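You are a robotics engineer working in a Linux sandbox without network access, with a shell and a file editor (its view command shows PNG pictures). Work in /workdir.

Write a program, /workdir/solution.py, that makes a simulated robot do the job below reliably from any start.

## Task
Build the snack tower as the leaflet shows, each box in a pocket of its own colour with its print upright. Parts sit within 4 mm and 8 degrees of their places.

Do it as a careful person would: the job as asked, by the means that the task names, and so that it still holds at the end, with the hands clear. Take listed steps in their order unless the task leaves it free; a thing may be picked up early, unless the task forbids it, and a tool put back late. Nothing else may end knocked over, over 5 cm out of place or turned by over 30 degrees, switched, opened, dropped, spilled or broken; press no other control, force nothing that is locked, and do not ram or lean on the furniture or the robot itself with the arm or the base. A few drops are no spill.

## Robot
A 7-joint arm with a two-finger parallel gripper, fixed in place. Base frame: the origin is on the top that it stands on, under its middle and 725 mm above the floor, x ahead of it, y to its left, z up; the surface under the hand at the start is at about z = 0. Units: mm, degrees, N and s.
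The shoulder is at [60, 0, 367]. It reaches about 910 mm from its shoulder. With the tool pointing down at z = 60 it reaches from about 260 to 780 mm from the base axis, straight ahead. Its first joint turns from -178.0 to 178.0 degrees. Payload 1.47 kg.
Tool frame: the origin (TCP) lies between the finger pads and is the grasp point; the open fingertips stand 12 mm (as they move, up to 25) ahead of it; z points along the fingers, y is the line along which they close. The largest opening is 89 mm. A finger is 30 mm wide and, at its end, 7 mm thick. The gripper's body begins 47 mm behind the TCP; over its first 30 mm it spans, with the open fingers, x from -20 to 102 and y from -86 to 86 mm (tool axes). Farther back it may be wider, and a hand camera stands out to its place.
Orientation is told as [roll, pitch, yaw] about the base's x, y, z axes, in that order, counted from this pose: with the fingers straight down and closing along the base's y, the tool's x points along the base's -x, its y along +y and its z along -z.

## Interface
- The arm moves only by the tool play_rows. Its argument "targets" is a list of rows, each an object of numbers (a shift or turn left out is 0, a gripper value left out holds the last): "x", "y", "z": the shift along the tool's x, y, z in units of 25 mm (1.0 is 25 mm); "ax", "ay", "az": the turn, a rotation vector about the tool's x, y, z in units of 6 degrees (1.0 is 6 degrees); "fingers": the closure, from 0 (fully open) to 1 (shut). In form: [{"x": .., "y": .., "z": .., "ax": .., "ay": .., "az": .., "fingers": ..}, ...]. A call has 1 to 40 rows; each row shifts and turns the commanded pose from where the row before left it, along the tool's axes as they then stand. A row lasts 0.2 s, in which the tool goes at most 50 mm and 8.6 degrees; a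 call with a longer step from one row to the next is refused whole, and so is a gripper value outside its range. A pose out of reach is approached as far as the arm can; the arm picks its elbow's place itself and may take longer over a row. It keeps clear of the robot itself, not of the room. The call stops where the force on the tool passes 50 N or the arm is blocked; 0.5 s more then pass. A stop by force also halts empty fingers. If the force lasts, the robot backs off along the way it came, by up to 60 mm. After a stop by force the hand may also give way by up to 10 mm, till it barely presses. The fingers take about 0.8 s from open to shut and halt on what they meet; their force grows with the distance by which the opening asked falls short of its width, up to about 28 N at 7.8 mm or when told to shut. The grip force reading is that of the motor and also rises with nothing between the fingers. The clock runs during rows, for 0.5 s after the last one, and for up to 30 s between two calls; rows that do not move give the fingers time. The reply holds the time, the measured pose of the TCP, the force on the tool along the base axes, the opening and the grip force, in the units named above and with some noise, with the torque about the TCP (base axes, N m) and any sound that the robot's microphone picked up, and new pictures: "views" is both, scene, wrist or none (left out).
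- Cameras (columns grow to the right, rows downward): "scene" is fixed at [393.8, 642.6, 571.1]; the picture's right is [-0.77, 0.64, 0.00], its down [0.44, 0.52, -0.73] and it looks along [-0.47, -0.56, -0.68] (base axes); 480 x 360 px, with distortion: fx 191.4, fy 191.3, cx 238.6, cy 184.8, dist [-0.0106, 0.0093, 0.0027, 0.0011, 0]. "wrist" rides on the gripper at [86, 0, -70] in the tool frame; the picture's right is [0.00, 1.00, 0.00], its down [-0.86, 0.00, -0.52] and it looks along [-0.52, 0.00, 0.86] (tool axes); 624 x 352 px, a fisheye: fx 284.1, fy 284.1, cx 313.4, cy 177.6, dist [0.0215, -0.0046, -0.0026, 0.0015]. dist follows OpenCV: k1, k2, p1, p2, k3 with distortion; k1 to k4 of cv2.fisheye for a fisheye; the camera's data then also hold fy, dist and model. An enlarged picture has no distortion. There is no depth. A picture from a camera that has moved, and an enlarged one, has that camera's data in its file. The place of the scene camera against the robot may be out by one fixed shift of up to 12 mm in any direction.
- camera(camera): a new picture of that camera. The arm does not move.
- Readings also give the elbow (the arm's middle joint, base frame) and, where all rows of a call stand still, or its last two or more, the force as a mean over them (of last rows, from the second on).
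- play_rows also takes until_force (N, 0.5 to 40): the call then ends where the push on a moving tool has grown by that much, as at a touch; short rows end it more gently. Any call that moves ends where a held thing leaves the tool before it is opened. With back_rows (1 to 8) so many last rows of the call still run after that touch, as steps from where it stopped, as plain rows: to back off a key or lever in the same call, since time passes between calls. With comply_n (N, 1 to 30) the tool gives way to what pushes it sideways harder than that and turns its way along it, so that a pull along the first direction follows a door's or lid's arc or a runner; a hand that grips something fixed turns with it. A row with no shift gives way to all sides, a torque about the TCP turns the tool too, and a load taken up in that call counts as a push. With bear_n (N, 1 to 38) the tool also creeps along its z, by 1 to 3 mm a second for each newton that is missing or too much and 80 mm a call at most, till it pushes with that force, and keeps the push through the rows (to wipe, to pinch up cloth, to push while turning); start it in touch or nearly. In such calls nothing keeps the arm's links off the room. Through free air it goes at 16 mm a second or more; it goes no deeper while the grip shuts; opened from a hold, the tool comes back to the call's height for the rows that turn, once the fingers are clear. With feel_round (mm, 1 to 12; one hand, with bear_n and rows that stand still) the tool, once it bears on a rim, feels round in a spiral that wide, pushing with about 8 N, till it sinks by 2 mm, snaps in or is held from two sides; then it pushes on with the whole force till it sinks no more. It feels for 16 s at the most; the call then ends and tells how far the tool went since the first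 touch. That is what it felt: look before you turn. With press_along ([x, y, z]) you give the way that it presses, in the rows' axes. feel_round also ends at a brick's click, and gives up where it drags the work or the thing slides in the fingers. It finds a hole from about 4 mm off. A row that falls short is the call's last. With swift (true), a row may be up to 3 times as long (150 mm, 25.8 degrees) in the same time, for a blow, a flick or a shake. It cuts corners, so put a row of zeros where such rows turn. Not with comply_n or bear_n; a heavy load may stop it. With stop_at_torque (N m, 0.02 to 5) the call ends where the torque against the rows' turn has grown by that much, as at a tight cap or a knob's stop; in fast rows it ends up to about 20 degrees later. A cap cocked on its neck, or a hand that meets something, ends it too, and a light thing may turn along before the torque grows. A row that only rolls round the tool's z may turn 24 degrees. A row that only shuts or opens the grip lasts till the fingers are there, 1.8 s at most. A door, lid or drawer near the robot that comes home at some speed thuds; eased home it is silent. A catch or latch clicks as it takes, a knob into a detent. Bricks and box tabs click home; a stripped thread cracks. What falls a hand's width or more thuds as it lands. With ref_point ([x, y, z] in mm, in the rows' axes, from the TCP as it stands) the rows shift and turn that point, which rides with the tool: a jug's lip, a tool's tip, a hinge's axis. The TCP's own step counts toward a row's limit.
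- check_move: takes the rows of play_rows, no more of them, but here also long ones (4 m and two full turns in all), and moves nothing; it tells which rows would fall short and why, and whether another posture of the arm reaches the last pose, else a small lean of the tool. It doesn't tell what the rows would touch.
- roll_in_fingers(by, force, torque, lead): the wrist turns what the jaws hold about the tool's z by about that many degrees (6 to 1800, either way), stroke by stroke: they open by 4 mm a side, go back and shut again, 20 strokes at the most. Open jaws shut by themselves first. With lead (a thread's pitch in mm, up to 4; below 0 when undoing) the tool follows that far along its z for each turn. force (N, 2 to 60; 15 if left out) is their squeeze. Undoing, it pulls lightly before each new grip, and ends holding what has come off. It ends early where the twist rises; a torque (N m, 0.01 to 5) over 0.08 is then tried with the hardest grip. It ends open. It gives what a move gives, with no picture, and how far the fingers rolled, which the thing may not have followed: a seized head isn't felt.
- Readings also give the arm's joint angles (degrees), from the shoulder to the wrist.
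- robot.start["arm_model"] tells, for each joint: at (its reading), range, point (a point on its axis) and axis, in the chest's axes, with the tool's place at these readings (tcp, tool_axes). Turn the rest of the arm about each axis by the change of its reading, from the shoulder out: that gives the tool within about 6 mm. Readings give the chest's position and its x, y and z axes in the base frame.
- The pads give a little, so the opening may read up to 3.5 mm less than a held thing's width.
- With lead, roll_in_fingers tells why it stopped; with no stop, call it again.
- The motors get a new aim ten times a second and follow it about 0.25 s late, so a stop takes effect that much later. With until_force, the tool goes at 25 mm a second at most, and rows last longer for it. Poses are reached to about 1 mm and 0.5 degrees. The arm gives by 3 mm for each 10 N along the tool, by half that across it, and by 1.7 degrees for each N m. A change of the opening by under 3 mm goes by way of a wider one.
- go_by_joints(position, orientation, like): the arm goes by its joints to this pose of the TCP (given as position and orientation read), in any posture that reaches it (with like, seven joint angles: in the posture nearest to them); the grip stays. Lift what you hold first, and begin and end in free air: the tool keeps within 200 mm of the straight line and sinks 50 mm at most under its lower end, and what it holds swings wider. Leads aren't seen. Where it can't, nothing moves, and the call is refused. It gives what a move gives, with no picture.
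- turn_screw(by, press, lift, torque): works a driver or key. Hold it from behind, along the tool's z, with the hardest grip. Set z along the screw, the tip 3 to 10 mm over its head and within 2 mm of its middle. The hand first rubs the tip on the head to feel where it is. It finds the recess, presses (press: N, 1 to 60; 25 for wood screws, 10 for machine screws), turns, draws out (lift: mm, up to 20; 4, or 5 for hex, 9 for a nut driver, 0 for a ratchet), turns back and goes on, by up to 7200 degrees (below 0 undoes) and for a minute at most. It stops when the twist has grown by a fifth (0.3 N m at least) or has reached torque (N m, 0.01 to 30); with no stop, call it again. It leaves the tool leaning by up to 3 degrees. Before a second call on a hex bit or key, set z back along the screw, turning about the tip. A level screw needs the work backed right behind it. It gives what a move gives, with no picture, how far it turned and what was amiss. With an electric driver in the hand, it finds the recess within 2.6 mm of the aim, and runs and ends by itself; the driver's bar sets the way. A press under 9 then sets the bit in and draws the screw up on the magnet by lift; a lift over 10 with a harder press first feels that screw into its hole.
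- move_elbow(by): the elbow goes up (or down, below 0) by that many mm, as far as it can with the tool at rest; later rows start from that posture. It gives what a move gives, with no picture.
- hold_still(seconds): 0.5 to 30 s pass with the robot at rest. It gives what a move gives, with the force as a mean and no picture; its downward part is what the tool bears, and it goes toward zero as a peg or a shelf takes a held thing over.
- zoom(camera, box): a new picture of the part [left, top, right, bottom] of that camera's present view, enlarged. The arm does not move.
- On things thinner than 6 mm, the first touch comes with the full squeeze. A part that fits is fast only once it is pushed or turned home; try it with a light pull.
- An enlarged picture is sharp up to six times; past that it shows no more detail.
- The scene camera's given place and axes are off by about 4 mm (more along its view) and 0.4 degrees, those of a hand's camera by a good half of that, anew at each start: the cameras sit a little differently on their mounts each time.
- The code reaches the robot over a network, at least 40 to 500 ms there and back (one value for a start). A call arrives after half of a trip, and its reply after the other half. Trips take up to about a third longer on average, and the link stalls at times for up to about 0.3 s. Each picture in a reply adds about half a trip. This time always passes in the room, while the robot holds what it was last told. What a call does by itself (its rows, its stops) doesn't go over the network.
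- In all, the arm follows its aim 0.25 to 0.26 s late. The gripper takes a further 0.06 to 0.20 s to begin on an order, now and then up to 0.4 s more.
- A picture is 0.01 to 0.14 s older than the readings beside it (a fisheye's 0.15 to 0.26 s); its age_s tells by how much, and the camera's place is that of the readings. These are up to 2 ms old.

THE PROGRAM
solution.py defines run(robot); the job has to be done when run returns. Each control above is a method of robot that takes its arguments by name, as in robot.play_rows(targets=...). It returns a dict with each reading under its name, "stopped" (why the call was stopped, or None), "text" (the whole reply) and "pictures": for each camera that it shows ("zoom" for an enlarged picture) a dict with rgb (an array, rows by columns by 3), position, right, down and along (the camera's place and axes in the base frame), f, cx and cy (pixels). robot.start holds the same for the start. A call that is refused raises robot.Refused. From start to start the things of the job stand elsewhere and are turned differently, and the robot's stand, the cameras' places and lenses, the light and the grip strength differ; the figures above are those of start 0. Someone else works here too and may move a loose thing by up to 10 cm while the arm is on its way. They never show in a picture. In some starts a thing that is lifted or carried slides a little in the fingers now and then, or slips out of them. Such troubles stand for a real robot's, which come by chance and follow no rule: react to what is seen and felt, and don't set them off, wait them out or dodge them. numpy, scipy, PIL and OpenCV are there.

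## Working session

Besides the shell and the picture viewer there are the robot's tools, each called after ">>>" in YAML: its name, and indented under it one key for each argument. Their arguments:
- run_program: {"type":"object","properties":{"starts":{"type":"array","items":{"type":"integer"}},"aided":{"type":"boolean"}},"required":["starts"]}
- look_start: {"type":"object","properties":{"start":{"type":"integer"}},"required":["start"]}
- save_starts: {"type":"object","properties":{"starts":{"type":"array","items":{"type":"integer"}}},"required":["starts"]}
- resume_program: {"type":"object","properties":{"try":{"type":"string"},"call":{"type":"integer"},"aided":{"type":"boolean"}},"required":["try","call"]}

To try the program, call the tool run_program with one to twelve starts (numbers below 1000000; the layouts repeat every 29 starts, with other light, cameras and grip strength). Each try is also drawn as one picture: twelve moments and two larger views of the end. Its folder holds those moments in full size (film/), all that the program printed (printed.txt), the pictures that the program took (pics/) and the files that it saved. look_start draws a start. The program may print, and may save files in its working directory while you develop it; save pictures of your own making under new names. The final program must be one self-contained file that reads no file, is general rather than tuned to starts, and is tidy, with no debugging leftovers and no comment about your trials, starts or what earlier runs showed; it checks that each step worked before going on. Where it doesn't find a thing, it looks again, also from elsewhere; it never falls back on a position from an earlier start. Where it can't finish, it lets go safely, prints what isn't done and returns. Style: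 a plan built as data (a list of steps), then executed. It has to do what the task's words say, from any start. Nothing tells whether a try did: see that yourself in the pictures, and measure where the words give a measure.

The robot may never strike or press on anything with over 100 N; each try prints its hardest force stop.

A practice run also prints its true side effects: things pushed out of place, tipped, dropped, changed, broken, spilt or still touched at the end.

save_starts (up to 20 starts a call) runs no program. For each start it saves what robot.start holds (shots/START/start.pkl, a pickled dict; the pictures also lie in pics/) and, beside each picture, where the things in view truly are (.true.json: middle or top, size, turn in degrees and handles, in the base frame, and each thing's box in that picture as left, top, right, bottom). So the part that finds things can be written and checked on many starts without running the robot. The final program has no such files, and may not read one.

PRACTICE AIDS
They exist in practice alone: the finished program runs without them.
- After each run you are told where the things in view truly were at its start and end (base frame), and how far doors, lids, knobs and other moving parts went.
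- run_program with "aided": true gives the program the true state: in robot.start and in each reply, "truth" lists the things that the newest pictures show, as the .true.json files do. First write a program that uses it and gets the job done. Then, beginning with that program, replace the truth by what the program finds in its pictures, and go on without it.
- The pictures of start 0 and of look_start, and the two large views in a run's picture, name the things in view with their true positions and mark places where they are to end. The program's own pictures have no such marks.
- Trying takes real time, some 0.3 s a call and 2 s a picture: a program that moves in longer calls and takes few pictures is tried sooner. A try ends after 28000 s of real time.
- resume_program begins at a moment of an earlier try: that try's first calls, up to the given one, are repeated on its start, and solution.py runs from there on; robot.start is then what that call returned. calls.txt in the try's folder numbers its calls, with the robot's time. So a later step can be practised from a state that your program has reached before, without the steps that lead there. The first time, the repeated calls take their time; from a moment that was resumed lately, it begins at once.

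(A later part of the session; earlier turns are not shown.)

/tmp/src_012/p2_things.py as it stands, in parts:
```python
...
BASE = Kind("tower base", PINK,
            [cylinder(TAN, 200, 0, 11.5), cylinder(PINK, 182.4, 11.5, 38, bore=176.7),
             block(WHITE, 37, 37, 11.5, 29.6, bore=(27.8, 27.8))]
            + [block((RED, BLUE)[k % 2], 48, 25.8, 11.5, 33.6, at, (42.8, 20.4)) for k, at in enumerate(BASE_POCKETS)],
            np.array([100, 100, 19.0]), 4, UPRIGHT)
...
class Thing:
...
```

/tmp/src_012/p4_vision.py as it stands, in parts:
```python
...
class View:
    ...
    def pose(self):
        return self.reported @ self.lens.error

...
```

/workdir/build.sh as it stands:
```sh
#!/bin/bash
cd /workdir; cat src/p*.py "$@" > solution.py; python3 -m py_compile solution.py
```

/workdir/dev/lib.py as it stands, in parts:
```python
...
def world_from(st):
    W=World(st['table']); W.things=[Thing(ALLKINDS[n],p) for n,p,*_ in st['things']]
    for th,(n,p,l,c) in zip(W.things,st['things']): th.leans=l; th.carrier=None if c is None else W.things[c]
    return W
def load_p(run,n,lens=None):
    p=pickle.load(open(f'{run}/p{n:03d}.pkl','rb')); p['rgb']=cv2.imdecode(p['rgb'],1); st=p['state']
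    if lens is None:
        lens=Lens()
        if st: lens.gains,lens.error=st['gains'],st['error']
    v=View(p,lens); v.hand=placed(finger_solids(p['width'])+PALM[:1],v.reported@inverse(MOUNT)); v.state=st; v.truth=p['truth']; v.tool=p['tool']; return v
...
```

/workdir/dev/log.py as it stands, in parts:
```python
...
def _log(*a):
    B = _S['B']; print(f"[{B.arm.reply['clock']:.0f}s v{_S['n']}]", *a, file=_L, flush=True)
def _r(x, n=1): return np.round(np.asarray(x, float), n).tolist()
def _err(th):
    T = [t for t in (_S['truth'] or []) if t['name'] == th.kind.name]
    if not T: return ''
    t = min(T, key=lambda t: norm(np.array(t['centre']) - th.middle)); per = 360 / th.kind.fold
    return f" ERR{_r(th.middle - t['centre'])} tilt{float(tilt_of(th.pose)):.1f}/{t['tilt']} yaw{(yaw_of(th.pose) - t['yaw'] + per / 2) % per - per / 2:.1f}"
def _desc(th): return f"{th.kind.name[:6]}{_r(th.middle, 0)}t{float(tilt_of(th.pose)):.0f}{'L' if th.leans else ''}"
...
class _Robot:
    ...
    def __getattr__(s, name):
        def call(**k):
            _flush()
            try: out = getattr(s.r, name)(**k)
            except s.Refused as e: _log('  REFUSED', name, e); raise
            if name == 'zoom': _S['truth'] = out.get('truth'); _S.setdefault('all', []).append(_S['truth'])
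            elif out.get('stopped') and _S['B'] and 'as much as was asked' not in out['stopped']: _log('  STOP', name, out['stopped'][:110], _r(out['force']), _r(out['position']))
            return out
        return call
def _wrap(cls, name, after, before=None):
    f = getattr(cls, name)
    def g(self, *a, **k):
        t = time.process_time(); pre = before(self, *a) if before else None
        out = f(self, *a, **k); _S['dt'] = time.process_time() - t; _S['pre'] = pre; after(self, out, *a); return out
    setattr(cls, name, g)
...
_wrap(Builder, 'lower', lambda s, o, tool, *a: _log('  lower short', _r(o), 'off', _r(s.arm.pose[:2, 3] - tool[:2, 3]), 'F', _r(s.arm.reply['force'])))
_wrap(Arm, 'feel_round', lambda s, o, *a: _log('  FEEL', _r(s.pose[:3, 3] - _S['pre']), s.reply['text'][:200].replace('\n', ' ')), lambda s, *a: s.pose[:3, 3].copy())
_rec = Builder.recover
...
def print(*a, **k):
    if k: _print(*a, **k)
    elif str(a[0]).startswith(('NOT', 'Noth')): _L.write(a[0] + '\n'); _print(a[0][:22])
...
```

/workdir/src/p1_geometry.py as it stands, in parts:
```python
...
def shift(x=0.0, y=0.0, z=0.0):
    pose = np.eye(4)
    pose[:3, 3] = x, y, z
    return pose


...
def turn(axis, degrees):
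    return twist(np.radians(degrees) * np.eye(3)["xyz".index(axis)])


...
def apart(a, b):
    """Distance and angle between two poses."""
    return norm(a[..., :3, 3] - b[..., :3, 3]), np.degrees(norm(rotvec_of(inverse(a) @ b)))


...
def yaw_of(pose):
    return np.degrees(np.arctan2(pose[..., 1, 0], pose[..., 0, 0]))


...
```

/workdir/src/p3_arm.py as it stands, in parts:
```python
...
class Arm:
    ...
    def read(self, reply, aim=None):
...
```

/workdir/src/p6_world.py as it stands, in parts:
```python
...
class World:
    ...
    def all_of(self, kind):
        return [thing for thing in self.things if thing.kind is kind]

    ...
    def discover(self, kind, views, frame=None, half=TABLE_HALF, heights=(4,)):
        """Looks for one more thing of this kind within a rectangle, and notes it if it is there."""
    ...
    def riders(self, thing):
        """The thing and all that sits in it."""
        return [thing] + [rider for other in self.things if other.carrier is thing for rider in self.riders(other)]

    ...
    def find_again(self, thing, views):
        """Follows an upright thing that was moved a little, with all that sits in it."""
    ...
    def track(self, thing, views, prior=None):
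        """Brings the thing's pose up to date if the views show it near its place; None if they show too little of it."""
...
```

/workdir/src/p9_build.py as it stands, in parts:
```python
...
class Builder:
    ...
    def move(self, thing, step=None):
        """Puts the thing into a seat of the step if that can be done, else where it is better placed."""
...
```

```bash
cd /workdir && sed -n 1,260p src/p9*
```

```text
# ---------------------------------------------------------------- the job

# seats: where the parts go, in the frame of their carrier; depth: how far they slide in.
Step = namedtuple("Step", "text kind carrier seats depth")

PLAN = [
    Step("centre post into the base", POST, BASE, [shift(z=BASE_FLOOR)], 18),
    Step("red boxes into the red pockets", RED_BOX, BASE, [at @ shift(z=BASE_FLOOR) for at in BASE_POCKETS[0::2]], 22),
    Step("blue boxes into the blue pockets", BLUE_BOX, BASE, [at @ shift(z=BASE_FLOOR) for at in BASE_POCKETS[1::2]], 22),
    Step("upper tier onto the post", TIER, POST, [shift(z=SHOULDER)], 16),
    Step("green boxes into the green pockets", GREEN_BOX, TIER, [at @ shift(z=TIER_FLOOR) for at in TIER_POCKETS], 16),
    Step("flower into the tier's hub", FLOWER, TIER, [shift(z=STEM_SEAT)], 58 - STEM_SEAT),
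]

SURVEY = [(-130, 480), (170, 480), (130, 160), (130, -160), (170, -480), (-130, -480), (-150, -130)]     # table's frame
SQUEEZE = 12.0         # the fingers are told to close this much further than a thing is wide
PROBES = [point for point in lattice(*[steps(-2.4, 2.4, 1.2)] * 2) if 0 < norm(point) < 3]     # round a seat's middle
MISHAPS = 10           # in one step, before it is given up


class Builder:
    def __init__(self, robot):
        self.arm = Arm(robot)
        self.eyes = Eyes(self.arm)
        self.world = self.planner = self.base = None
        self.held = None          # the thing in the fingers,
        self.hold = None          # its pose in the tool's frame,
        self.held_width = None    # and its width there
        self.taken_at = None      # the tool's pose when it took that thing
        self.spurned = []         # grasps that have come to nothing since a part last went in

    # ------------------------------------------------------------ keeping the picture of the table true

    def airspace(self):
        """The zones that the arm keeps clear of on its way: what is known, and all the room that missing things might take."""
        zones, missing = [self.world.obstacles(self.held)], self.world.missing()
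        if missing:
            zones.append([block(HAND, *2 * TABLE_HALF, 0, 290 if LEAFLET in missing else 112, self.world.table)])
        return zones

    def view_of(self, target, distance, cost_of=FROM_ABOVE, span=None, through=()):
        """A list with one picture of the target, or none if the camera can't get there."""
        screens = self.world.solids(*through) + STAND + COLUMN if through else STAND + COLUMN
        if not self.eyes.go_to_see(target, self.airspace(), distance, cost_of, screens):
            return []
        return [self.eyes.shoot(target, span) if span else self.eyes.shoot()]

    def find_the_table(self):
        self.arm.fingers(OPEN)
        self.arm.line(shift(z=max(0, 390 - self.arm.pose[2, 3])) @ self.arm.pose)
        unknown = [block(HAND, 4000, 4000, -100, 290), cylinder(HAND, 3000, 0, 1500, shift(60), bore=900)]
        views = []
        for bearing in sorted((-75, -15, 45, 100), key=lambda b: -b * np.sign(self.arm.q[0])):
            if self.eyes.go_to_see((shift(60) @ turn("z", bearing) @ shift(400))[:3, 3], [unknown], 540, FROM_ABOVE):
                views.append(self.eyes.shoot())
        if not views:
            raise Trouble("the table can't be seen")
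        self.world = World(find_table(views))
        self.planner = Planner(self.arm, self.world)
        self.eyes.lens.gains = white_balance(views, self.world.table)
        return views

    def survey(self, bearing=None):
        """Pictures of the whole table, from above or leaning toward a bearing."""
        price = FROM_ABOVE if bearing is None else looking(-way_up(bearing, 30))
        return [view for x, y in SURVEY for view in self.view_of((self.world.table @ shift(x, y))[:3, 3], 480, price)]

    def calibrate(self, views):
        """Finds how the camera sits on the hand, from views all round the base."""
        base, close = self.base, []
        for bearing, slant, roll in ((0, 0, 0), (90, 36, 90), (180, 45, 180), (270, 36, 270)):
            price = looking(-way_up(yaw_of(self.world.table) + bearing, slant), turn("z", roll)[:3, 0])
            close += self.view_of(base.middle, 290, price, 130)
        for reach in (8, 4, 2):
            fit(base, views + close, self.world.scenery(base), reach=reach, lens=self.eyes.lens)
        leaflet = self.world.all_of(LEAFLET)[0]
        fit(leaflet, views + close, self.world.scenery(leaflet), reach=10)
        return close

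    def get_to_know_the_table(self):
        views = self.find_the_table()
        for bearing in (None, 0, 180):
            views += self.survey(bearing)
            for kind in (LEAFLET, BASE):
                if kind in self.world.missing():
                    self.world.discover(kind, views)
            if not {LEAFLET, BASE} & set(self.world.missing()):
                self.base = self.world.all_of(BASE)[0]
                self.world.discover_all(views + self.calibrate(views))
                return
        raise Trouble("the base or the leaflet can't be found")

    def take_stock(self, views, **where):
        """Follows the tower, drops what the views show to be gone, and looks for all that is missing."""
        world, base = self.world, self.base
        if world.track(base, views) is False:
            world.find_again(base, views)
        for thing in [thing for step in PLAN[::-1] for thing in world.all_of(step.kind)]:
            if len(world.riders(thing)) == 1 and sum(world.is_gone(thing, view) for view in views) >= min(2, len(views)):
                world.forget(thing)
        for heights in ((4,), (4, 35, 95)):
            for step in PLAN:
                self.find_seated(step, views)
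            world.discover_all(views, heights=heights, **where)

    def find_seated(self, step, views):
        """Notes missing parts that turn out to sit in the step's seats."""
        for seat in self.free_seats(step):
            if step.kind in self.world.missing():
                search = Search(step.kind, views, self.world.scenery())
                sighting = max((search.judge(seat @ turn("z", yaw), trust(2, 3)) for yaw in (0, 30)[:1 + (step.kind is FLOWER)]),
                               key=lambda s: s.share)
                if sighting.share > 0.68 and sighting.purity > -0.6 and self.sits(sighting.thing, seat):
                    self.note_seated(sighting.thing, seat, self.world.all_of(step.carrier)[0])
                    self.world.things.append(sighting.thing)

    def search_near(self, point):
        """Looks round a point from three sides, and then all over the table if things are still missing."""
        self.arm.fingers(OPEN)
        point = point * (1, 1, 0)
        views = [view for bearing in (60, 180, 300)
                 for view in self.view_of(point, 400, looking(-way_up(yaw_of(self.world.table) + bearing, 30)))]
        if views:
            self.take_stock(views, frame=shift(*point), half=(260, 260))

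    def search_everywhere(self, kind):
        """Looks over the table, each time from elsewhere, till a missing thing of this kind is found."""
        self.arm.fingers(OPEN)
        views, before = [], len(self.world.all_of(kind))
        for bearing in (None, 0, 120, 240):
            views = views[-len(SURVEY):] + self.survey(bearing)
            self.take_stock(views)
            if len(self.world.all_of(kind)) > before or kind not in self.world.missing():
                return
        raise Trouble(f"a {kind.name} can't be found")

    def lost(self, thing, why):
        place = thing.middle
        self.world.forget(thing)
        return Missing(f"the {thing.kind.name} {why}", place)

    def confirm(self, thing, view):
        """Brings the thing's pose up to date, if the view shows it."""
        found = self.world.track(thing, [view])
        if found is False or (found is None and self.world.is_gone(thing, view)):
            raise self.lost(thing, "isn't where it was")

    def examine(self, thing):
        """Looks closely at a loose thing, to know just how it lies and which end is up."""
        last_way = None
        for _ in range(3):
            def price(ways, _):
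                cost = 1.5 * np.arccos(-ways[:, 2])
                if thing.kind in BOXES:
                    cost += 8 * np.maximum(0.55 - np.abs(ways @ thing.pose[:3, 1]), 0)
                return cost if last_way is None else cost + 12 * np.maximum(ways @ last_way - 0.8, 0)
            views = self.view_of(thing.middle, 240, price, thing.kind.half.max() + 45, through=[thing])
            if not views:
                break
            if not self.world.study(thing, views[0]):
                raise self.lost(thing, "isn't where it was")
            side = self.world.print_side(thing) if thing.kind in BOXES else 1
            if side < 0:
                thing.pose = end_for_end(thing.kind, thing.pose)
            if abs(side) > 0.06 and (last_way is not None or tilt_of(thing.pose) < 1):
                return
            last_way = views[0].pose[:3, 2]

    # ------------------------------------------------------------ seats

    def free_seats(self, step):
        taken = [thing.pose[:3, 3] for thing in self.world.all_of(step.kind) if thing.carrier]
        seats = [carrier.pose @ seat for carrier in self.world.all_of(step.carrier) for seat in step.seats
                 if carrier.carrier or carrier.kind is BASE]
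        return [seat for seat in seats if all(norm(seat[:3, 3] - place) > 15 for place in taken)]

    @staticmethod
    def sits(thing, seat):
        centre = shift(z=thing.kind.half[2])
        twin = nearest_twin(thing.kind, seat, thing.pose)
        if thing.kind is FLOWER:
            return norm(thing.middle - (seat @ centre)[:3, 3]) < 4 and tilt_of(thing.pose) < 7
        return within(thing.pose @ centre, twin @ centre, 3.5, 7)

    @staticmethod
    def note_seated(thing, seat, carrier):
        """The thing stands level in its seat, a little toward where it was seen."""
        aside = (thing.middle - seat[:3, 3])[:2] / 2
        thing.pose, thing.carrier, thing.leans = shift(*aside) @ nearest_twin(thing.kind, seat, thing.pose), carrier, False

    def seat_goals(self, step, thing):
        """The free seats that no stray thing lies across."""
        strays = [solid for other in self.world.things if other is not thing and not other.carrier
                  and other.kind is not BASE for solid in other.solids]
        seats = [seat for seat in self.free_seats(step)
                 if clearance(strays, carry(seat, hull_of(step.kind))[None], np.zeros(1))[0] > 1]
        return [(twin, 0) for seat in seats for twin in twins(step.kind, seat)]

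    # ------------------------------------------------------------ handling

    def go(self, goal, why, **options):
        self.arm.line(goal, **options)
        if self.arm.reply["stopped"] or not within(self.arm.pose, goal, 8, 4):
            raise Trouble(f"{why}: {self.arm.reply['stopped'] or 'the arm fell short'}")

    def take(self, thing, move):
        arm, planned = self.arm, thing.pose @ move.entry
        arm.fingers(move.opening)
        arm.travel(self.airspace(), move.to_take)
        self.confirm(thing, self.eyes.shoot())
        goal, away = thing.pose @ move.entry, arm.aim
        if not within(goal, planned, 5, 10) or hand_gaps(self.world.obstacles(thing), goal[None], arm.opening)[0] < TIGHT / 2:
            thing.views = []
            raise Trouble(f"the {thing.kind.name} has shifted")
        arm.settle(goal @ shift(z=-apart(goal, arm.pose)[0]))
        if not arm.line(goal @ inverse(arm.pose) @ arm.aim, pitch=5, until_force=5):
            arm.line(away)
            raise self.lost(thing, "was touched too early")
        arm.settle(goal)
        arm.fingers(move.width - SQUEEZE)
        if not -6 < arm.width - move.width < 4:
            arm.fingers(max(gape(arm.width), move.opening))
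            arm.line(away)
            raise self.lost(thing, "wasn't gripped well")
        self.held, self.hold, self.held_width = thing, inverse(arm.pose) @ goal @ inverse(move.grasp), move.width
        self.taken_at, arm.opening, thing.views, thing.carrier = arm.pose, move.width, [], None
        self.lift()

    def load(self):
        return carry(self.hold, hull_of(self.held.kind))

    def lift(self):
        up = self.planner.way_off(self.arm.q, self.world.obstacles(self.held), self.held_width, self.load())
        rise = 40 * UP if up is None else self.arm.chain.forward(up[None])[0][0, :3, 3] - self.arm.pose[:3, 3]
        self.go(shift(*rise) @ self.arm.aim, "lifting", pitch=15)
        self.check_grip()

    def carry_to(self, posture):
        self.arm.travel(self.airspace(), posture, self.load(), self.world.risk)

    def check_grip(self):
        """Notes where the held thing is now, or that it has left the fingers."""
        thing = self.held
        thing.pose = self.arm.pose @ self.hold
        if self.arm.width < self.held_width - SQUEEZE + 2:
            self.held = None
            raise self.lost(thing, "slipped out")

    def measure_hold(self, view):
        """Finds how the thing lies in the fingers."""
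        self.check_grip()
        thing, scenery = self.held, self.world.scenery(self.held)
        downs = np.array([UP, self.arm.pose[:3, :3] @ self.taken_at[2, :3]])     # it may have slid along either
        spread = np.linalg.inv(trust((1.2, 0.7, 1.2), (1.5, 1.2 + 2 * norm(downs[0] - downs[1]), 2), self.arm.pose))
        spread[:3, :3] += 8 * downs.T @ downs
        trial = Thing(thing.kind, thing.pose)
        share, _ = fit(trial, [view], scenery, np.linalg.inv(spread), reach=5)
        if share < 0.75:
            for slide, swing, tip in product((0, 8, 16), (0, -12, 12, -24, 24), (0, -9, 9)):
                slipped = shift(z=10) @ turn("y", swing) @ turn("x", tip) @ shift(z=-10) @ self.hold
```

```bash
cd /workdir && sed -n 261,510p src/p9*
```

```text
                other = Thing(thing.kind, shift(z=-slide) @ self.arm.pose @ slipped)
                other_share, _ = fit(other, [view], scenery, trust((4, 0.7, 4), (3, 6, 3), self.arm.pose), reach=6)
                if other_share > share + 0.08:
                    trial, share = other, other_share
        if share < 0.35:
            raise Trouble(f"the {thing.kind.name} can't be made out in the fingers")
        thing.pose, self.hold = trial.pose, inverse(self.arm.pose) @ trial.pose

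    def carrier_pose(self, step, view):
        """Follows the tower as a whole, and returns just where the view shows the step's carrier."""
        carrier = self.world.all_of(step.carrier)[0]
        found = self.world.track(self.base, [view], trust((2, 2, 0.05), (0.05, 0.05, 2)))
        trial = Thing(carrier.kind, carrier.pose)
        share, count = fit(trial, [view], self.world.scenery(carrier), trust((0.8, 0.8, 0.05), (0.05, 0.05, 0.7)), reach=2.5)
        if (found is False and share < 0.7) or (share < 0.3 and count > 40):
            raise Shifted("the tower isn't as it was")
        return trial.pose

    def hold_over(self, goal_in, height):
        """Brings the held thing over its goal, which goal_in finds in a view; returns the tool's pose that would set it there."""
        for _ in range(3):
            view = self.eyes.shoot()
            self.measure_hold(view)
            tool = goal_in(view) @ inverse(self.hold)
            if hand_gaps(self.world.obstacles(self.held), tool[None], self.held_width + SPARE / 2)[0] < -1:
                raise Trouble("the hand has no room, as the part lies in it")
            rise = self.arm.pose[2, 3] - tool[2, 3]
            level = shift(z=max(rise, height)) @ tool
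            settled = rise < height + 12 and within(level, self.arm.pose, 3, 2.5)
            if rise > height + 12:
                self.go(level, "lining up", pitch=15)
                self.go(shift(z=height + 6) @ tool, "lowering", pitch=10, until_force=5)
            else:
                self.go(shift(z=height) @ tool, "lining up", pitch=10)
            if settled:
                break
        self.arm.settle(shift(z=height) @ tool)
        return tool

    def lower(self, tool, force=3):
        """Lowers the held thing gently till it touches; returns how far short of that pose of the tool it stopped."""
        self.arm.line(shift(z=tool[2, 3] - self.arm.pose[2, 3] - 3.5) @ self.arm.aim, pitch=2, until_force=force)
        self.check_grip()
        return self.arm.pose[2, 3] - tool[2, 3]

    def push_home(self, tool, depth, probes):
        """Lowers the held thing into a seat of this depth; tells whether it is down.

        Where it meets the rim, it is raised and tried a little aside, first toward where the rim pushes it.
        """
        axes = (tool @ self.hold)[:3, :2]
        untried, aside = [axes @ point for point in PROBES], np.zeros(3)
        short = self.lower(tool)
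        for _ in range(probes):
            if short <= depth - 7:
                break
            lead = aside / 2 + np.clip(self.arm.reply["force"], -1.5, 1.5) * (1, 1, 0)
            aside = untried.pop(np.argmin(norm(untried - lead)))
            over = shift(*aside + (short + 3) * UP) @ tool
            self.go(shift(z=3) @ self.arm.aim, "raising")
            self.arm.line(over)
            self.arm.settle(over)
            short = self.lower(tool)
        if 1.5 < short <= depth - 7:
            short = self.lower(tool, 10)
        return short < 4

    def let_go(self):
        arm, thing = self.arm, self.held
        thing.pose, self.held = arm.pose @ self.hold, None
        arm.fingers(gape(self.held_width))
        back = self.planner.way_out(arm.q, -arm.pose[:3, 2], 50, self.world.obstacles(thing), arm.opening, left=thing.solids)
        distance = 60 if back is None else apart(arm.chain.forward(back[None])[0][0], arm.pose)[0]
        self.go(arm.aim @ shift(z=-distance), "drawing back", pitch=12)

    def insert(self, step, goal):
        """Puts the held thing into its seat, and looks whether it sits there."""
        thing, carrier = self.held, self.world.all_of(step.carrier)[0]
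        seat = inverse(carrier.pose) @ goal
        for probes in (5, 10, len(PROBES)):
            tool = self.hold_over(lambda view: self.carrier_pose(step, view) @ seat, step.depth + 5)
            if self.push_home(tool, step.depth, probes):
                break
            self.go(shift(z=step.depth + 10 + tool[2, 3] - self.arm.pose[2, 3]) @ self.arm.aim, "backing out", pitch=10)
        else:
            raise Trouble(f"the {thing.kind.name} doesn't go in")
        self.let_go()
        self.note_seated(thing, carrier.pose @ seat, carrier)
        view = self.eyes.shoot()
        goal = self.carrier_pose(step, view) @ seat
        if self.world.track(thing, [view], trust((1.5, 1.5, 1), 2)) is False or not self.sits(thing, goal):
            raise self.lost(thing, "doesn't seem to sit right")
        self.note_seated(thing, carrier.pose @ seat, carrier)

    def set_down(self, goal):
        thing = self.held
        self.lower(self.hold_over(lambda view: goal, 8))
        self.let_go()
        thing.pose, thing.leans = self.world.laid_down(thing), False

    def put_away(self):
        """Frees the hand: sets what it holds on a free place, or else lowers it where it is."""
        thing = self.held
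        try:
            self.lift()
            grasp = Grasps(*[inverse(self.hold)[None], np.array([self.held_width])] * 2, np.zeros(1))
            goals = sum(self.planner.asides(thing), [])
            move = self.planner.cheapest(thing, grasp, goals, widely=True) if goals else None
            if move:
                self.carry_to(move.to_set)
                self.set_down(move.goal)
        except Missing:
            raise
        except Trouble as trouble:
            print(f"  {trouble}")
        if self.held:
            self.check_grip()
            self.arm.line(shift(z=-lowest(thing.solids) - 3) @ self.arm.aim, pitch=4, until_force=3)
            self.let_go()
            raise self.lost(thing, "had to be let go")

    # ------------------------------------------------------------ the steps

    def next_part(self, step):
        """A stray thing that lies on the tower, else the step's loose part that is easiest to get at."""
        loose = [thing for thing in self.world.things if thing.kind in GRIPS and not thing.carrier]
        on_tower = [thing for thing in loose if norm((thing.middle - self.base.middle)[:2]) < 95]
        parts = on_tower or [thing for thing in loose if thing.kind is step.kind]
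        return min(parts, key=lambda thing: (thing.failures, tilt_of(thing.pose) > 20, -self.room_round(thing)), default=None)

    def room_round(self, thing):
        others = [solid for other in self.world.things if other is not thing and other.kind in GRIPS for solid in other.solids]
        return clearance(others, thing.middle[None, None], np.zeros(1), 100)[0]

    def move(self, thing, step=None):
        """Puts the thing into a seat of the step if that can be done, else where it is better placed."""
        thing.failures += 1
        self.examine(thing)
        seats = self.seat_goals(step, thing) if step else []
        move = self.planner.transfer(thing, [seats] + self.planner.asides(thing), self.spurned)
        if move is None:
            raise Trouble(f"the {thing.kind.name} can't be taken")
        self.spurned.append(move.entry)
        self.take(thing, move)
        self.carry_to(move.to_set)
        if any(move.goal is seat for seat, _ in seats):
            self.insert(step, move.goal)
            self.spurned = []
        else:
            self.set_down(move.goal)
            thing.failures = 0
            self.spurned.pop()

    def advance(self, step):
        """Gets one move further with the step."""
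        thing = self.next_part(step)
        if thing is None:
            return self.search_everywhere(step.kind)
        self.move(thing, step if thing.kind is step.kind else None)
        if not self.unfinished():
            self.look_over_tower()

    def hemmed_in(self):
        """The parts that the tower, as it grows, would keep the hand from."""
        poses, tower, found = {BASE: self.base.pose}, [], []
        for step in PLAN:
            for seat in step.seats:
                poses[step.kind] = poses[step.carrier] @ seat
                tower += placed(step.kind.solids, poses[step.kind])
            later = Planner(self.arm, self.world, tower)
            for thing in self.world.all_of(step.kind):
                if norm(thing.middle - poses[BASE][:3, 3]) < 330 and later.transfer(thing, later.asides(thing)) is None:
                    if self.planner.transfer(thing, self.planner.asides(thing)):
                        found.append(thing)
        return found

    def attempt(self, action, *details):
        """Does the action; after trouble, gets the hand free and the picture of the table true again."""
        try:
            action(*details)
        except Trouble as trouble:
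            self.recover(trouble)

    def recover(self, trouble):
        for _ in range(3):
            print(f"  {trouble}")
            try:
                if self.held:
                    self.put_away()
                if isinstance(trouble, Missing):
                    self.search_near(trouble.place)
                if isinstance(trouble, Shifted):
                    self.look_over_tower()
                return
            except Trouble as further:
                trouble = further

    def look_over_tower(self):
        """Looks at the tower from three sides; parts that have left their seats count as loose again."""
        self.arm.fingers(OPEN)
        middle = self.base.middle + 70 * UP
        views = [view for bearing in (70, 180, 290)
                 for view in self.view_of(middle, 340, looking(-way_up(yaw_of(self.world.table) + bearing, 50)), 160)]
        if views:
            self.take_stock(views)

    def unfinished(self):
        return [step for step in PLAN if sum(bool(thing.carrier) for thing in self.world.all_of(step.kind)) < len(step.seats)]

    def build(self):
        """Works on the first unfinished step till none is left or one has failed too often."""
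        for thing in self.hemmed_in():
            if thing in self.world.things:
                self.attempt(self.move, thing)
        turns_left = {step.text: 2 * len(step.seats) + MISHAPS for step in PLAN}
        while self.unfinished():
            step = self.unfinished()[0]
            turns_left[step.text] -= 1
            if turns_left[step.text] < 0:
                return
            self.attempt(self.advance, step)


class Missing(Trouble):
    """A thing isn't where it should be."""

    def __init__(self, text, place):
        super().__init__(text)
        self.place = place


class Shifted(Trouble):
    """The tower doesn't look as it should."""


def run(robot):
    builder = Builder(robot)
    try:
        builder.get_to_know_the_table()
    except Trouble as trouble:
        print(f"Nothing is built: {trouble}.")
        return
    builder.build()
    for step in PLAN:
        print(("NOT DONE: " if any(step is left for left in builder.unfinished()) else "done: ") + step.text)
```

```bash
cd /workdir && cat dev/ed.py dev/s.sh dev/smoke.py dev/lib.py dev/v.py dev/why.py
```

```text
def sub(p,a,b):
    import glob
    p=glob.glob('/workdir/src/'+p+'*')[0]; s=open(p).read(); assert s.count(a)==1,(p,s.count(a),a); open(p,'w').write(s.replace(a,b))
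def between_(p,a,b,new):
    import glob
    p=glob.glob('/workdir/src/'+p+'*')[0]; s=open(p).read(); assert s.count(a)==1,(p,s.count(a),a); i=s.index(a); j=s.index(b,i) if b else len(s); open(p,'w').write(s[:i]+new+s[j:])
#!/bin/bash
# summary of a batch: s.sh 011
for d in /workdir/runs/$1_start*; do echo "== ${d##*/} $(tail -1 $d/log.txt)"; grep -a 'TROUBLE\|FINAL\|NOT DONE\|Noth\|Error\|REFUSED\|STOP\|FAIL\|PLAN none' $d/log.txt | grep -v 'STOP.*left the tool' | sed 's/; the commanded.*//; s/TROUBLE the/T/' | cut -c1-${2:-230} | awk '{k=$0; sub(/^\[[^]]*\]/,"",k); if (c[k]++<2) print}' | head -${3:-14}; done
exec(open('/workdir/dev/lib.py').read())
def first_full(run):
    for n in range(12,90):
        st=pickle.load(open(f'{run}/p{n:03d}.pkl','rb'))['state']
        if st and len(st["things"])>=19: return st
for a in sys.argv[1:]:
    run=glob.glob('/workdir/runs/*'+a)[-1]; st=first_full(run); B=Builder(FakeRobot(int(run.split('start')[1])))
    B.world=W=world_from(st); B.base=W.all_of(BASE)[0]; B.planner=P=Planner(B.arm,W); t0=t=time.time(); H=B.hemmed_in(); out=[f'hemmed {len(H)} {time.time()-t:.0f}s']; zs=[]; rt=[]; hops=[]
    for k in range(30):
        if not B.unfinished(): break
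        step=B.unfinished()[0]; early=bool(H); th=H.pop(0) if H else B.next_part(step); t=time.time()
        if th is None: out.append('missing '+step.text); break
        seats=[] if early else B.seat_goals(step,th)
        m=P.transfer(th,[seats]+P.asides(th))
        if m is None:
            out.append(f'NONE {th.kind.name} {th.middle.round()}'); th.failures+=1
            if th.failures>2: break
            continue
        direct=any(m.goal is s for s,_ in seats); skew=not np.allclose(m.entry,m.grasp)
        if m.cost>5 or time.time()-t>4: out.append(f"{th.kind.name[:3]} t{tilt_of(th.pose):.0f} c{m.cost:.0f} w{m.width:.0f} {180 - tilt_of(th.pose @ m.grasp):.0f}/{180 - tilt_of(m.goal @ m.grasp):.0f}{'' if direct else ' ASIDE'}{' SKEW'*skew}"+(f" {time.time()-t:.0f}s" if time.time()-t>4 else ''))
        if os.environ.get('ROUTE'):
            A=B.arm; S=W.obstacles(th); load=carry(inverse(m.grasp),hull_of(th.kind)); A.q=P.way_off(A.chain.solve((th.pose@m.grasp)[None],m.to_take[None])[0][0],S,m.width,load); A.opening=m.width; t=time.time()
            way=None if A.q is None else Router(A,[S],m.to_set,load,W.risk).find(); rt.append(time.time()-t)
            if way is None: out.append('NOWAY')
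            else: zs.append(carry(A.chain.forward(np.vstack([np.linspace(a_,b_,12) for a_,b_ in zip(way,way[1:])]))[0],load.mean(0)[None])[:,0,2].max()); hops.append(len(way)-1)
        th.pose=m.goal
        if direct: th.carrier=W.all_of(step.carrier)[0]
    print(a[4:],f'{time.time()-t0:.0f}s',' | '.join(out),*(['\n    z',np.round(zs).astype(int),'hops',np.mean(hops).round(1),'t',np.round([np.mean(rt),max(rt)],1)] if zs else []),flush=True)
import glob,json,os,sys,pickle,time
for _f in sorted(glob.glob('/workdir/src/p*.py')): exec(compile(open(_f).read(),_f,'exec'))
KINDS={k.name:k for k in (RED_BOX,BLUE_BOX,GREEN_BOX,BASE,POST,TIER,FLOWER)}
def loadpic(f):
    f=os.path.splitext(f)[0]; j=json.load(open(f+'.json')); j['rgb']=cv2.imread(f+'.png')[...,::-1].copy(); return j
def loadview(f,lens,opening=OPEN):
    v=View(loadpic(f),lens); v.hand=placed(finger_solids(opening)+PALM[:1],v.reported@inverse(MOUNT)); v.name=f; return v
def truth(s):
    T={}
    for c in ('scene','wrist'):
        for t in json.load(open(f'/workdir/shots/{s%29}/pics/000_{c}.true.json'))['things']: T[(t['name'],tuple(t['centre']))]=t
    return list(T.values())
def true_thing(t):
    k=KINDS[t['name']]; c=t['centre']
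    return Thing(k,shift(c[0],c[1],c[2]-k.half[2])@turn('z',t['yaw']))
def draw(v,things,others=(),scale=1,gain=1.3,im=None,all_edges=False):
    if im is None: im=cv2.resize(np.clip(v.raw[...,::-1]*gain,0,255).astype(np.uint8),None,fx=scale,fy=scale,interpolation=cv2.INTER_CUBIC)
    for th in things:
        oth=[s for o in things if o is not th for s in o.solids]+list(others)
        pitch=float(max(1,4*norm(th.middle-v.eye)/v.f/scale))
        P=np.vstack([edges_of(s,v.eye,pitch)[0] for s in th.solids]) if all_edges else carry(th.pose,contour_of(th,v,oth,pitch).points)
        uv,d=v.project(P)
        for u in ((uv[(d>5)&v.shows(uv,0)]+.5)*scale-.5): cv2.circle(im,(int(round(u[0])),int(round(u[1]))),1 if all_edges else 0,(255,0,255) if all_edges else (0,255,255),-1)
    return im
def sheet(ims,cols,path='/tmp/m.png',size=None):
    if size: ims=[cv2.resize(i,(size,int(size*i.shape[0]/i.shape[1])),interpolation=cv2.INTER_AREA) for i in ims]
    h=max(i.shape[0] for i in ims); w=max(i.shape[1] for i in ims); M=np.zeros((-(-len(ims)//cols)*h,cols*w,3),np.uint8)
    for k,i in enumerate(ims): M[k//cols*h:k//cols*h+i.shape[0],k%cols*w:k%cols*w+i.shape[1]]=i
    cv2.imwrite(path,M)
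np.set_printoptions(precision=2,suppress=True,linewidth=170)
def load_data(path):
    D=pickle.load(open(path,'rb')); lens=Lens(); out={'table':D['table'],'lens':lens}
    for k in D:
        if not isinstance(D[k],list): continue
        out[k]=[]
        for p in D[k]:
            p=dict(p); p['rgb']=cv2.imdecode(p['rgb'],1); v=View(p,lens)
            v.hand=placed(finger_solids(p.get('width',OPEN))+PALM[:1],v.reported@inverse(MOUNT)); v.truth=p.get('truth'); v.tool=p.get('tool'); out[k].append(v)
    return out
def show(v,gain=1.3,scale=1): return draw(v,[],gain=gain,scale=scale)
def compare(things,T,verbose=False):
    """errors of found things against truth list"""
    out=[]
    for t in T:
        if t['name'] not in KINDS: continue
        c=np.array(t['centre']); same=[th for th in things if th.kind.name==t['name']]
        if not same: out.append(f"MISSING {t['name']} {c}"); continue
        th=min(same,key=lambda th:norm(th.middle-c)); d=norm(th.middle-c); tl=float(tilt_of(th.pose)); tl=min(tl,180-tl) if th.kind in BOXES else tl
        per=360/th.kind.fold; dy=(yaw_of(th.pose)-t['yaw']+per/2)%per-per/2 if t['tilt']<10 else 0
        if verbose or d>4 or abs(tl-t['tilt'])>4 or abs(dy)>6: out.append(f"{t['name']} {c} d={th.middle-c} tilt {tl:.0f}/{t['tilt']} dyaw {dy:.1f}")
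    return out
KINDS.update({k.name:k for k in FIXTURES}); ALLKINDS=dict(KINDS)
for k in FIXTURES: del KINDS[k.name]
def world_from(st):
    W=World(st['table']); W.things=[Thing(ALLKINDS[n],p) for n,p,*_ in st['things']]
    for th,(n,p,l,c) in zip(W.things,st['things']): th.leans=l; th.carrier=None if c is None else W.things[c]
    return W
def load_p(run,n,lens=None):
    p=pickle.load(open(f'{run}/p{n:03d}.pkl','rb')); p['rgb']=cv2.imdecode(p['rgb'],1); st=p['state']
    if lens is None:
        lens=Lens()
        if st: lens.gains,lens.error=st['gains'],st['error']
    v=View(p,lens); v.hand=placed(finger_solids(p['width'])+PALM[:1],v.reported@inverse(MOUNT)); v.state=st; v.truth=p['truth']; v.tool=p['tool']; return v
class FakeRobot:
    def __init__(s,n): s.start=pickle.load(open(f'/workdir/shots/{n%29}/start.pkl','rb'))
# usage: v.py run n n n ... -> /tmp/m.png
import sys,cv2,numpy as np,glob
run=sys.argv[1]; ns=[]
for a in sys.argv[2:]:
    if '/' in a or 'start' in a: run=a
    elif '-' in a: x,y=map(int,a.split('-')); ns+=[(run,n) for n in range(x,y+1)]
    else: ns.append((run,int(a)))
ims=[cv2.imread(glob.glob(f'/workdir/runs/*{r}')[-1]+f'/v{n:03d}.jpg') for r,n in ns]
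cols=min(len(ims),3 if len(ims)<=6 else 4); s=520 if cols<=3 else 400
ims=[cv2.resize(i,(s,s),interpolation=cv2.INTER_AREA) for i in ims]
M=np.zeros((-(-len(ims)//cols)*s,cols*s,3),np.uint8)
for k,i in enumerate(ims): M[k//cols*s:k//cols*s+s,k%cols*s:k%cols*s+s]=i
cv2.imwrite('/tmp/m.png',M)
exec(open('/workdir/dev/lib.py').read())
run,n=sys.argv[1].split(':'); run=glob.glob('/workdir/runs/*'+run)[-1]; v=load_p(run,int(n)); B=Builder(FakeRobot(int(run.split('start')[1])))
B.world=W=world_from(v.state); B.planner=P=Planner(B.arm,W); xy=np.array(list(map(float,sys.argv[2:4])))
th=min([t for t in W.things if t.kind in GRIPS],key=lambda t:norm(t.middle[:2]-xy)); print(th.kind.name,th.middle,tilt_of(th.pose),yaw_of(th.pose)); S=W.obstacles(th)
for up in (None,int(np.abs(th.pose[2,:3]).argmax()))[:1+(th.kind in BOXES)]:
  G=grasps_of(th.kind,up); poses=th.pose@G.entries
  for w,o in sorted(set(zip(G.widths,G.openings))):
    k=np.flatnonzero((G.widths==w)&(G.openings==o)&np.isfinite(lean_cost(poses))); g=hand_gaps(S,poses[k],o); k2=k[g>TIGHT]; out=[up,'w',w,o,'n',len(k),'hand',len(k2),g.max().round(1) if len(g) else None]
    if len(k2):
        q,which=B.arm.chain.postures(poses[k2],True); out+=['ik',len(set(which))]
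        if len(q):
            lg=B.arm.link_gaps(S,q); out+=['link',len(set(which[lg>8])),'gap',g[g>TIGHT][which].max().round(1),'ways',sum(P.ways(q[i],th.kind,G.poses[k2[which[i]]],w,S,o,True) is not None for i in np.argsort(-lg)[:20] if lg[i]>8)]
    if len(k2) or up is None: print(*out)
t=time.time(); m=P.transfer(th,P.asides(th)); print(m and (m.cost,m.width,m.opening,apart(m.entry,m.grasp)[1].round(),(th.pose@m.entry)[:3,2]),time.time()-t)
```

```bash
cd /workdir && python3 - <<'E'
s=open('dev/log.py').read()
i=s.index("_wrap(Arm, 'feel_round'"); j=s.index('\n',i)+1
s=s[:i]+'''_wrap(Builder, 'carrier_pose', lambda s, o, step, v: _log('  carrier', _r(_S['fit'], 2), 'd', _r(apart(o, s.world.all_of(step.carrier)[0].pose)), _err(Thing(step.carrier, o))))
_wrap(World, 'find_again', lambda s, o, th, *a: _log('FIND_AGAIN', _desc(th), _r(apart(_S['pre'], th.pose)), _err(th)), lambda s, th, *a: th.pose.copy())
_wrap(Router, 'find', lambda s, o, *a: (o is None or _S['dt'] > 6) and _log('  route', 'NOWAY' if o is None else len(o), f"{_S['dt']:.1f}s"))
'''+s[j:]
s=s.replace("""_log('  STOP', name, out['stopped'][:110], _r(out['force']), _r(out['position']))
""","""_log('  STOP', name, out['stopped'][:110], _r(out['force']), _r(out['position']))
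            elif out.get('stopped') and _S['B'] and k.get('until_force', 0) == 5: _log('  touch', _r(out['force']), _r(out['position']))
            if name == 'go_by_joints' and np.abs(np.array(out['joint angles']) - k['like']).max() > 6: _log('  JOINTS', _r(out['joint angles'], 0), 'like', _r(k['like'], 0))
            if 'thud' in out.get('text', '') or 'clatter' in out.get('text', ''): _log('  SOUND', [l for l in out['text'].split('\\n') if 'thud' in l or 'clatter' in l][0][:120])
""")
s=s.replace("_log('  REFUSED', name, e); raise","_log('  REFUSED', name, e, _r(k.get('like', []), 0), _r(np.degrees(_S['B'].arm.q), 0)); raise")
open('dev/log.py','w').write(s)
s=open('dev/s.sh').read().replace("grep -v 'STOP.*left the tool'","grep -v 'STOP.*left the tool\\|discover.*FAIL'").replace("PLAN none","PLAN none\\|NOWAY\\|JOINTS\\|FIND_AG")
open('dev/s.sh','w').write(s)
E
./build.sh dev/log.py; ls runs/012_start3 | head -3; grep -a -n 'TROUBLE\|forget\|base' runs/012_start3/log.txt | head -20
```

```text
calls.txt
end.pkl
film
3:[54s v11] discover tower base tower [431.0, -20.0, 19.0]t0 [0.6, 39859.47, 0.66] 2.6s
133:[582s v61] forget tower [431.0, -12.0, 19.0]t0
134:[582s v61] TROUBLE the tower base isn't where it was
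135:[598s v64] discover tower base FAIL tower [343.0, 3.0, 19.0]t0 [0.12, -20311.46, -0.56] 1.7s
136:[598s v64] discover tower base FAIL tower [343.0, 3.0, 19.0]t0 [0.12, -20311.46, -0.56] 1.7s
137:[598s v64] discover tower base FAIL tower [343.0, 3.0, 19.0]t0 [0.12, -20311.46, -0.56] 1.7s
138:[598s v64] discover tower base FAIL tower [343.0, 3.0, 19.0]t0 [0.12, -20311.46, -0.56] 1.7s
146:[598s v64] discover tower base FAIL tower [700.0, 188.0, 19.0]t0 [0.0, 0.0, 0.0] 1.6s
147:[598s v64] discover tower base FAIL tower [700.0, 188.0, 19.0]t0 [0.0, 0.0, 0.0] 1.5s
148:[598s v64] discover tower base FAIL tower [700.0, 188.0, 19.0]t0 [0.0, 0.0, 0.0] 1.5s
149:[598s v64] discover tower base FAIL tower [700.0, 188.0, 19.0]t0 [0.0, 0.0, 0.0] 2.4s
151:[657s v71] discover tower base FAIL tower [-59.0, 104.0, 19.0]t0 [0.02, 0.0, 0.0] 2.9s
152:[657s v71] discover tower base FAIL tower [-59.0, 104.0, 19.0]t0 [0.02, 0.0, 0.0] 2.7s
153:[657s v71] discover tower base FAIL tower [-59.0, 104.0, 19.0]t0 [0.02, 0.0, 0.0] 2.4s
154:[657s v71] discover tower base FAIL tower [-59.0, 104.0, 19.0]t0 [0.02, 0.0, 0.0] 2.4s
156:[657s v71] discover tower base FAIL tower [-59.0, 104.0, 19.0]t0 [0.02, 0.0, 0.0] 2.5s
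157:[657s v71] discover tower base FAIL tower [-59.0, 104.0, 19.0]t0 [0.02, 0.0, 0.0] 2.5s
158:[657s v71] discover tower base FAIL tower [-59.0, 104.0, 19.0]t0 [0.02, 0.0, 0.0] 2.4s
159:[657s v71] discover tower base FAIL tower [723.0, 178.0, 19.0]t0 [0.0, 0.0, 0.0] 3.7s
161:[712s v78] discover tower base tower [433.0, -3.0, 19.0]t0 [0.71, 11814.84, 0.3] 2.8s
```

```bash
cd /workdir && cat > dev/fa.py <<'E'
exec(open('/workdir/dev/lib.py').read())
def test(run,ns,st_n,disp):
    run='/workdir/runs/'+run; V=[load_p(run,n) for n in ns]; st=load_p(run,st_n).state
    T=[t for v in V for t in v.truth or [] if t['name']=='tower base'][-1]
    for d in disp:
        W=world_from(st); b=W.all_of(BASE)[0]; y0=yaw_of(b.pose)
        W.move(b,shift(*d[:2])@b.pose@turn('z',d[2])); t=time.time(); r=W.track(b,V)
        if r is False: W.find_again(b,V)
        print(run[-12:],d,r,len(W.riders(b)),b.middle-T['centre'],round(float((yaw_of(b.pose)-T['yaw']+45)%90-45),1),'dyaw',round(float(yaw_of(b.pose)-y0),1),f'{time.time()-t:.1f}s')
D=[(0,0,0),(15,10,5),(-50,40,20),(70,-60,-35)]
test('012_start3',[62,63,64],60,D)
test('012_start14',[77,78,79],74,D)
E
OMP_NUM_THREADS=1 python3 dev/fa.py
```

```text
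s/012_start3 (0, 0, 0) True 8 [0.89 0.33 0.14] -0.2 dyaw 0.6 0.2s
s/012_start3 (15, 10, 5) False 8 [ 0.8   0.35 -0.  ] -0.2 dyaw 0.6 2.2s
s/012_start3 (-50, 40, 20) False 8 [ 0.8   0.35 -0.  ] -0.2 dyaw 0.6 2.1s
s/012_start3 (70, -60, -35) False 8 [ 0.8   0.35 -0.  ] -0.2 dyaw 0.6 2.1s
/012_start14 (0, 0, 0) True 11 [-0.36  1.86  0.41] -0.2 dyaw 1.2 0.3s
/012_start14 (15, 10, 5) False 11 [0.1  0.92 0.02] -0.2 dyaw -178.8 3.0s
/012_start14 (-50, 40, 20) False 11 [0.1  0.92 0.02] -0.2 dyaw -178.8 3.1s
/012_start14 (70, -60, -35) False 11 [0.1  0.92 0.02] -0.2 dyaw -178.8 3.0s
```

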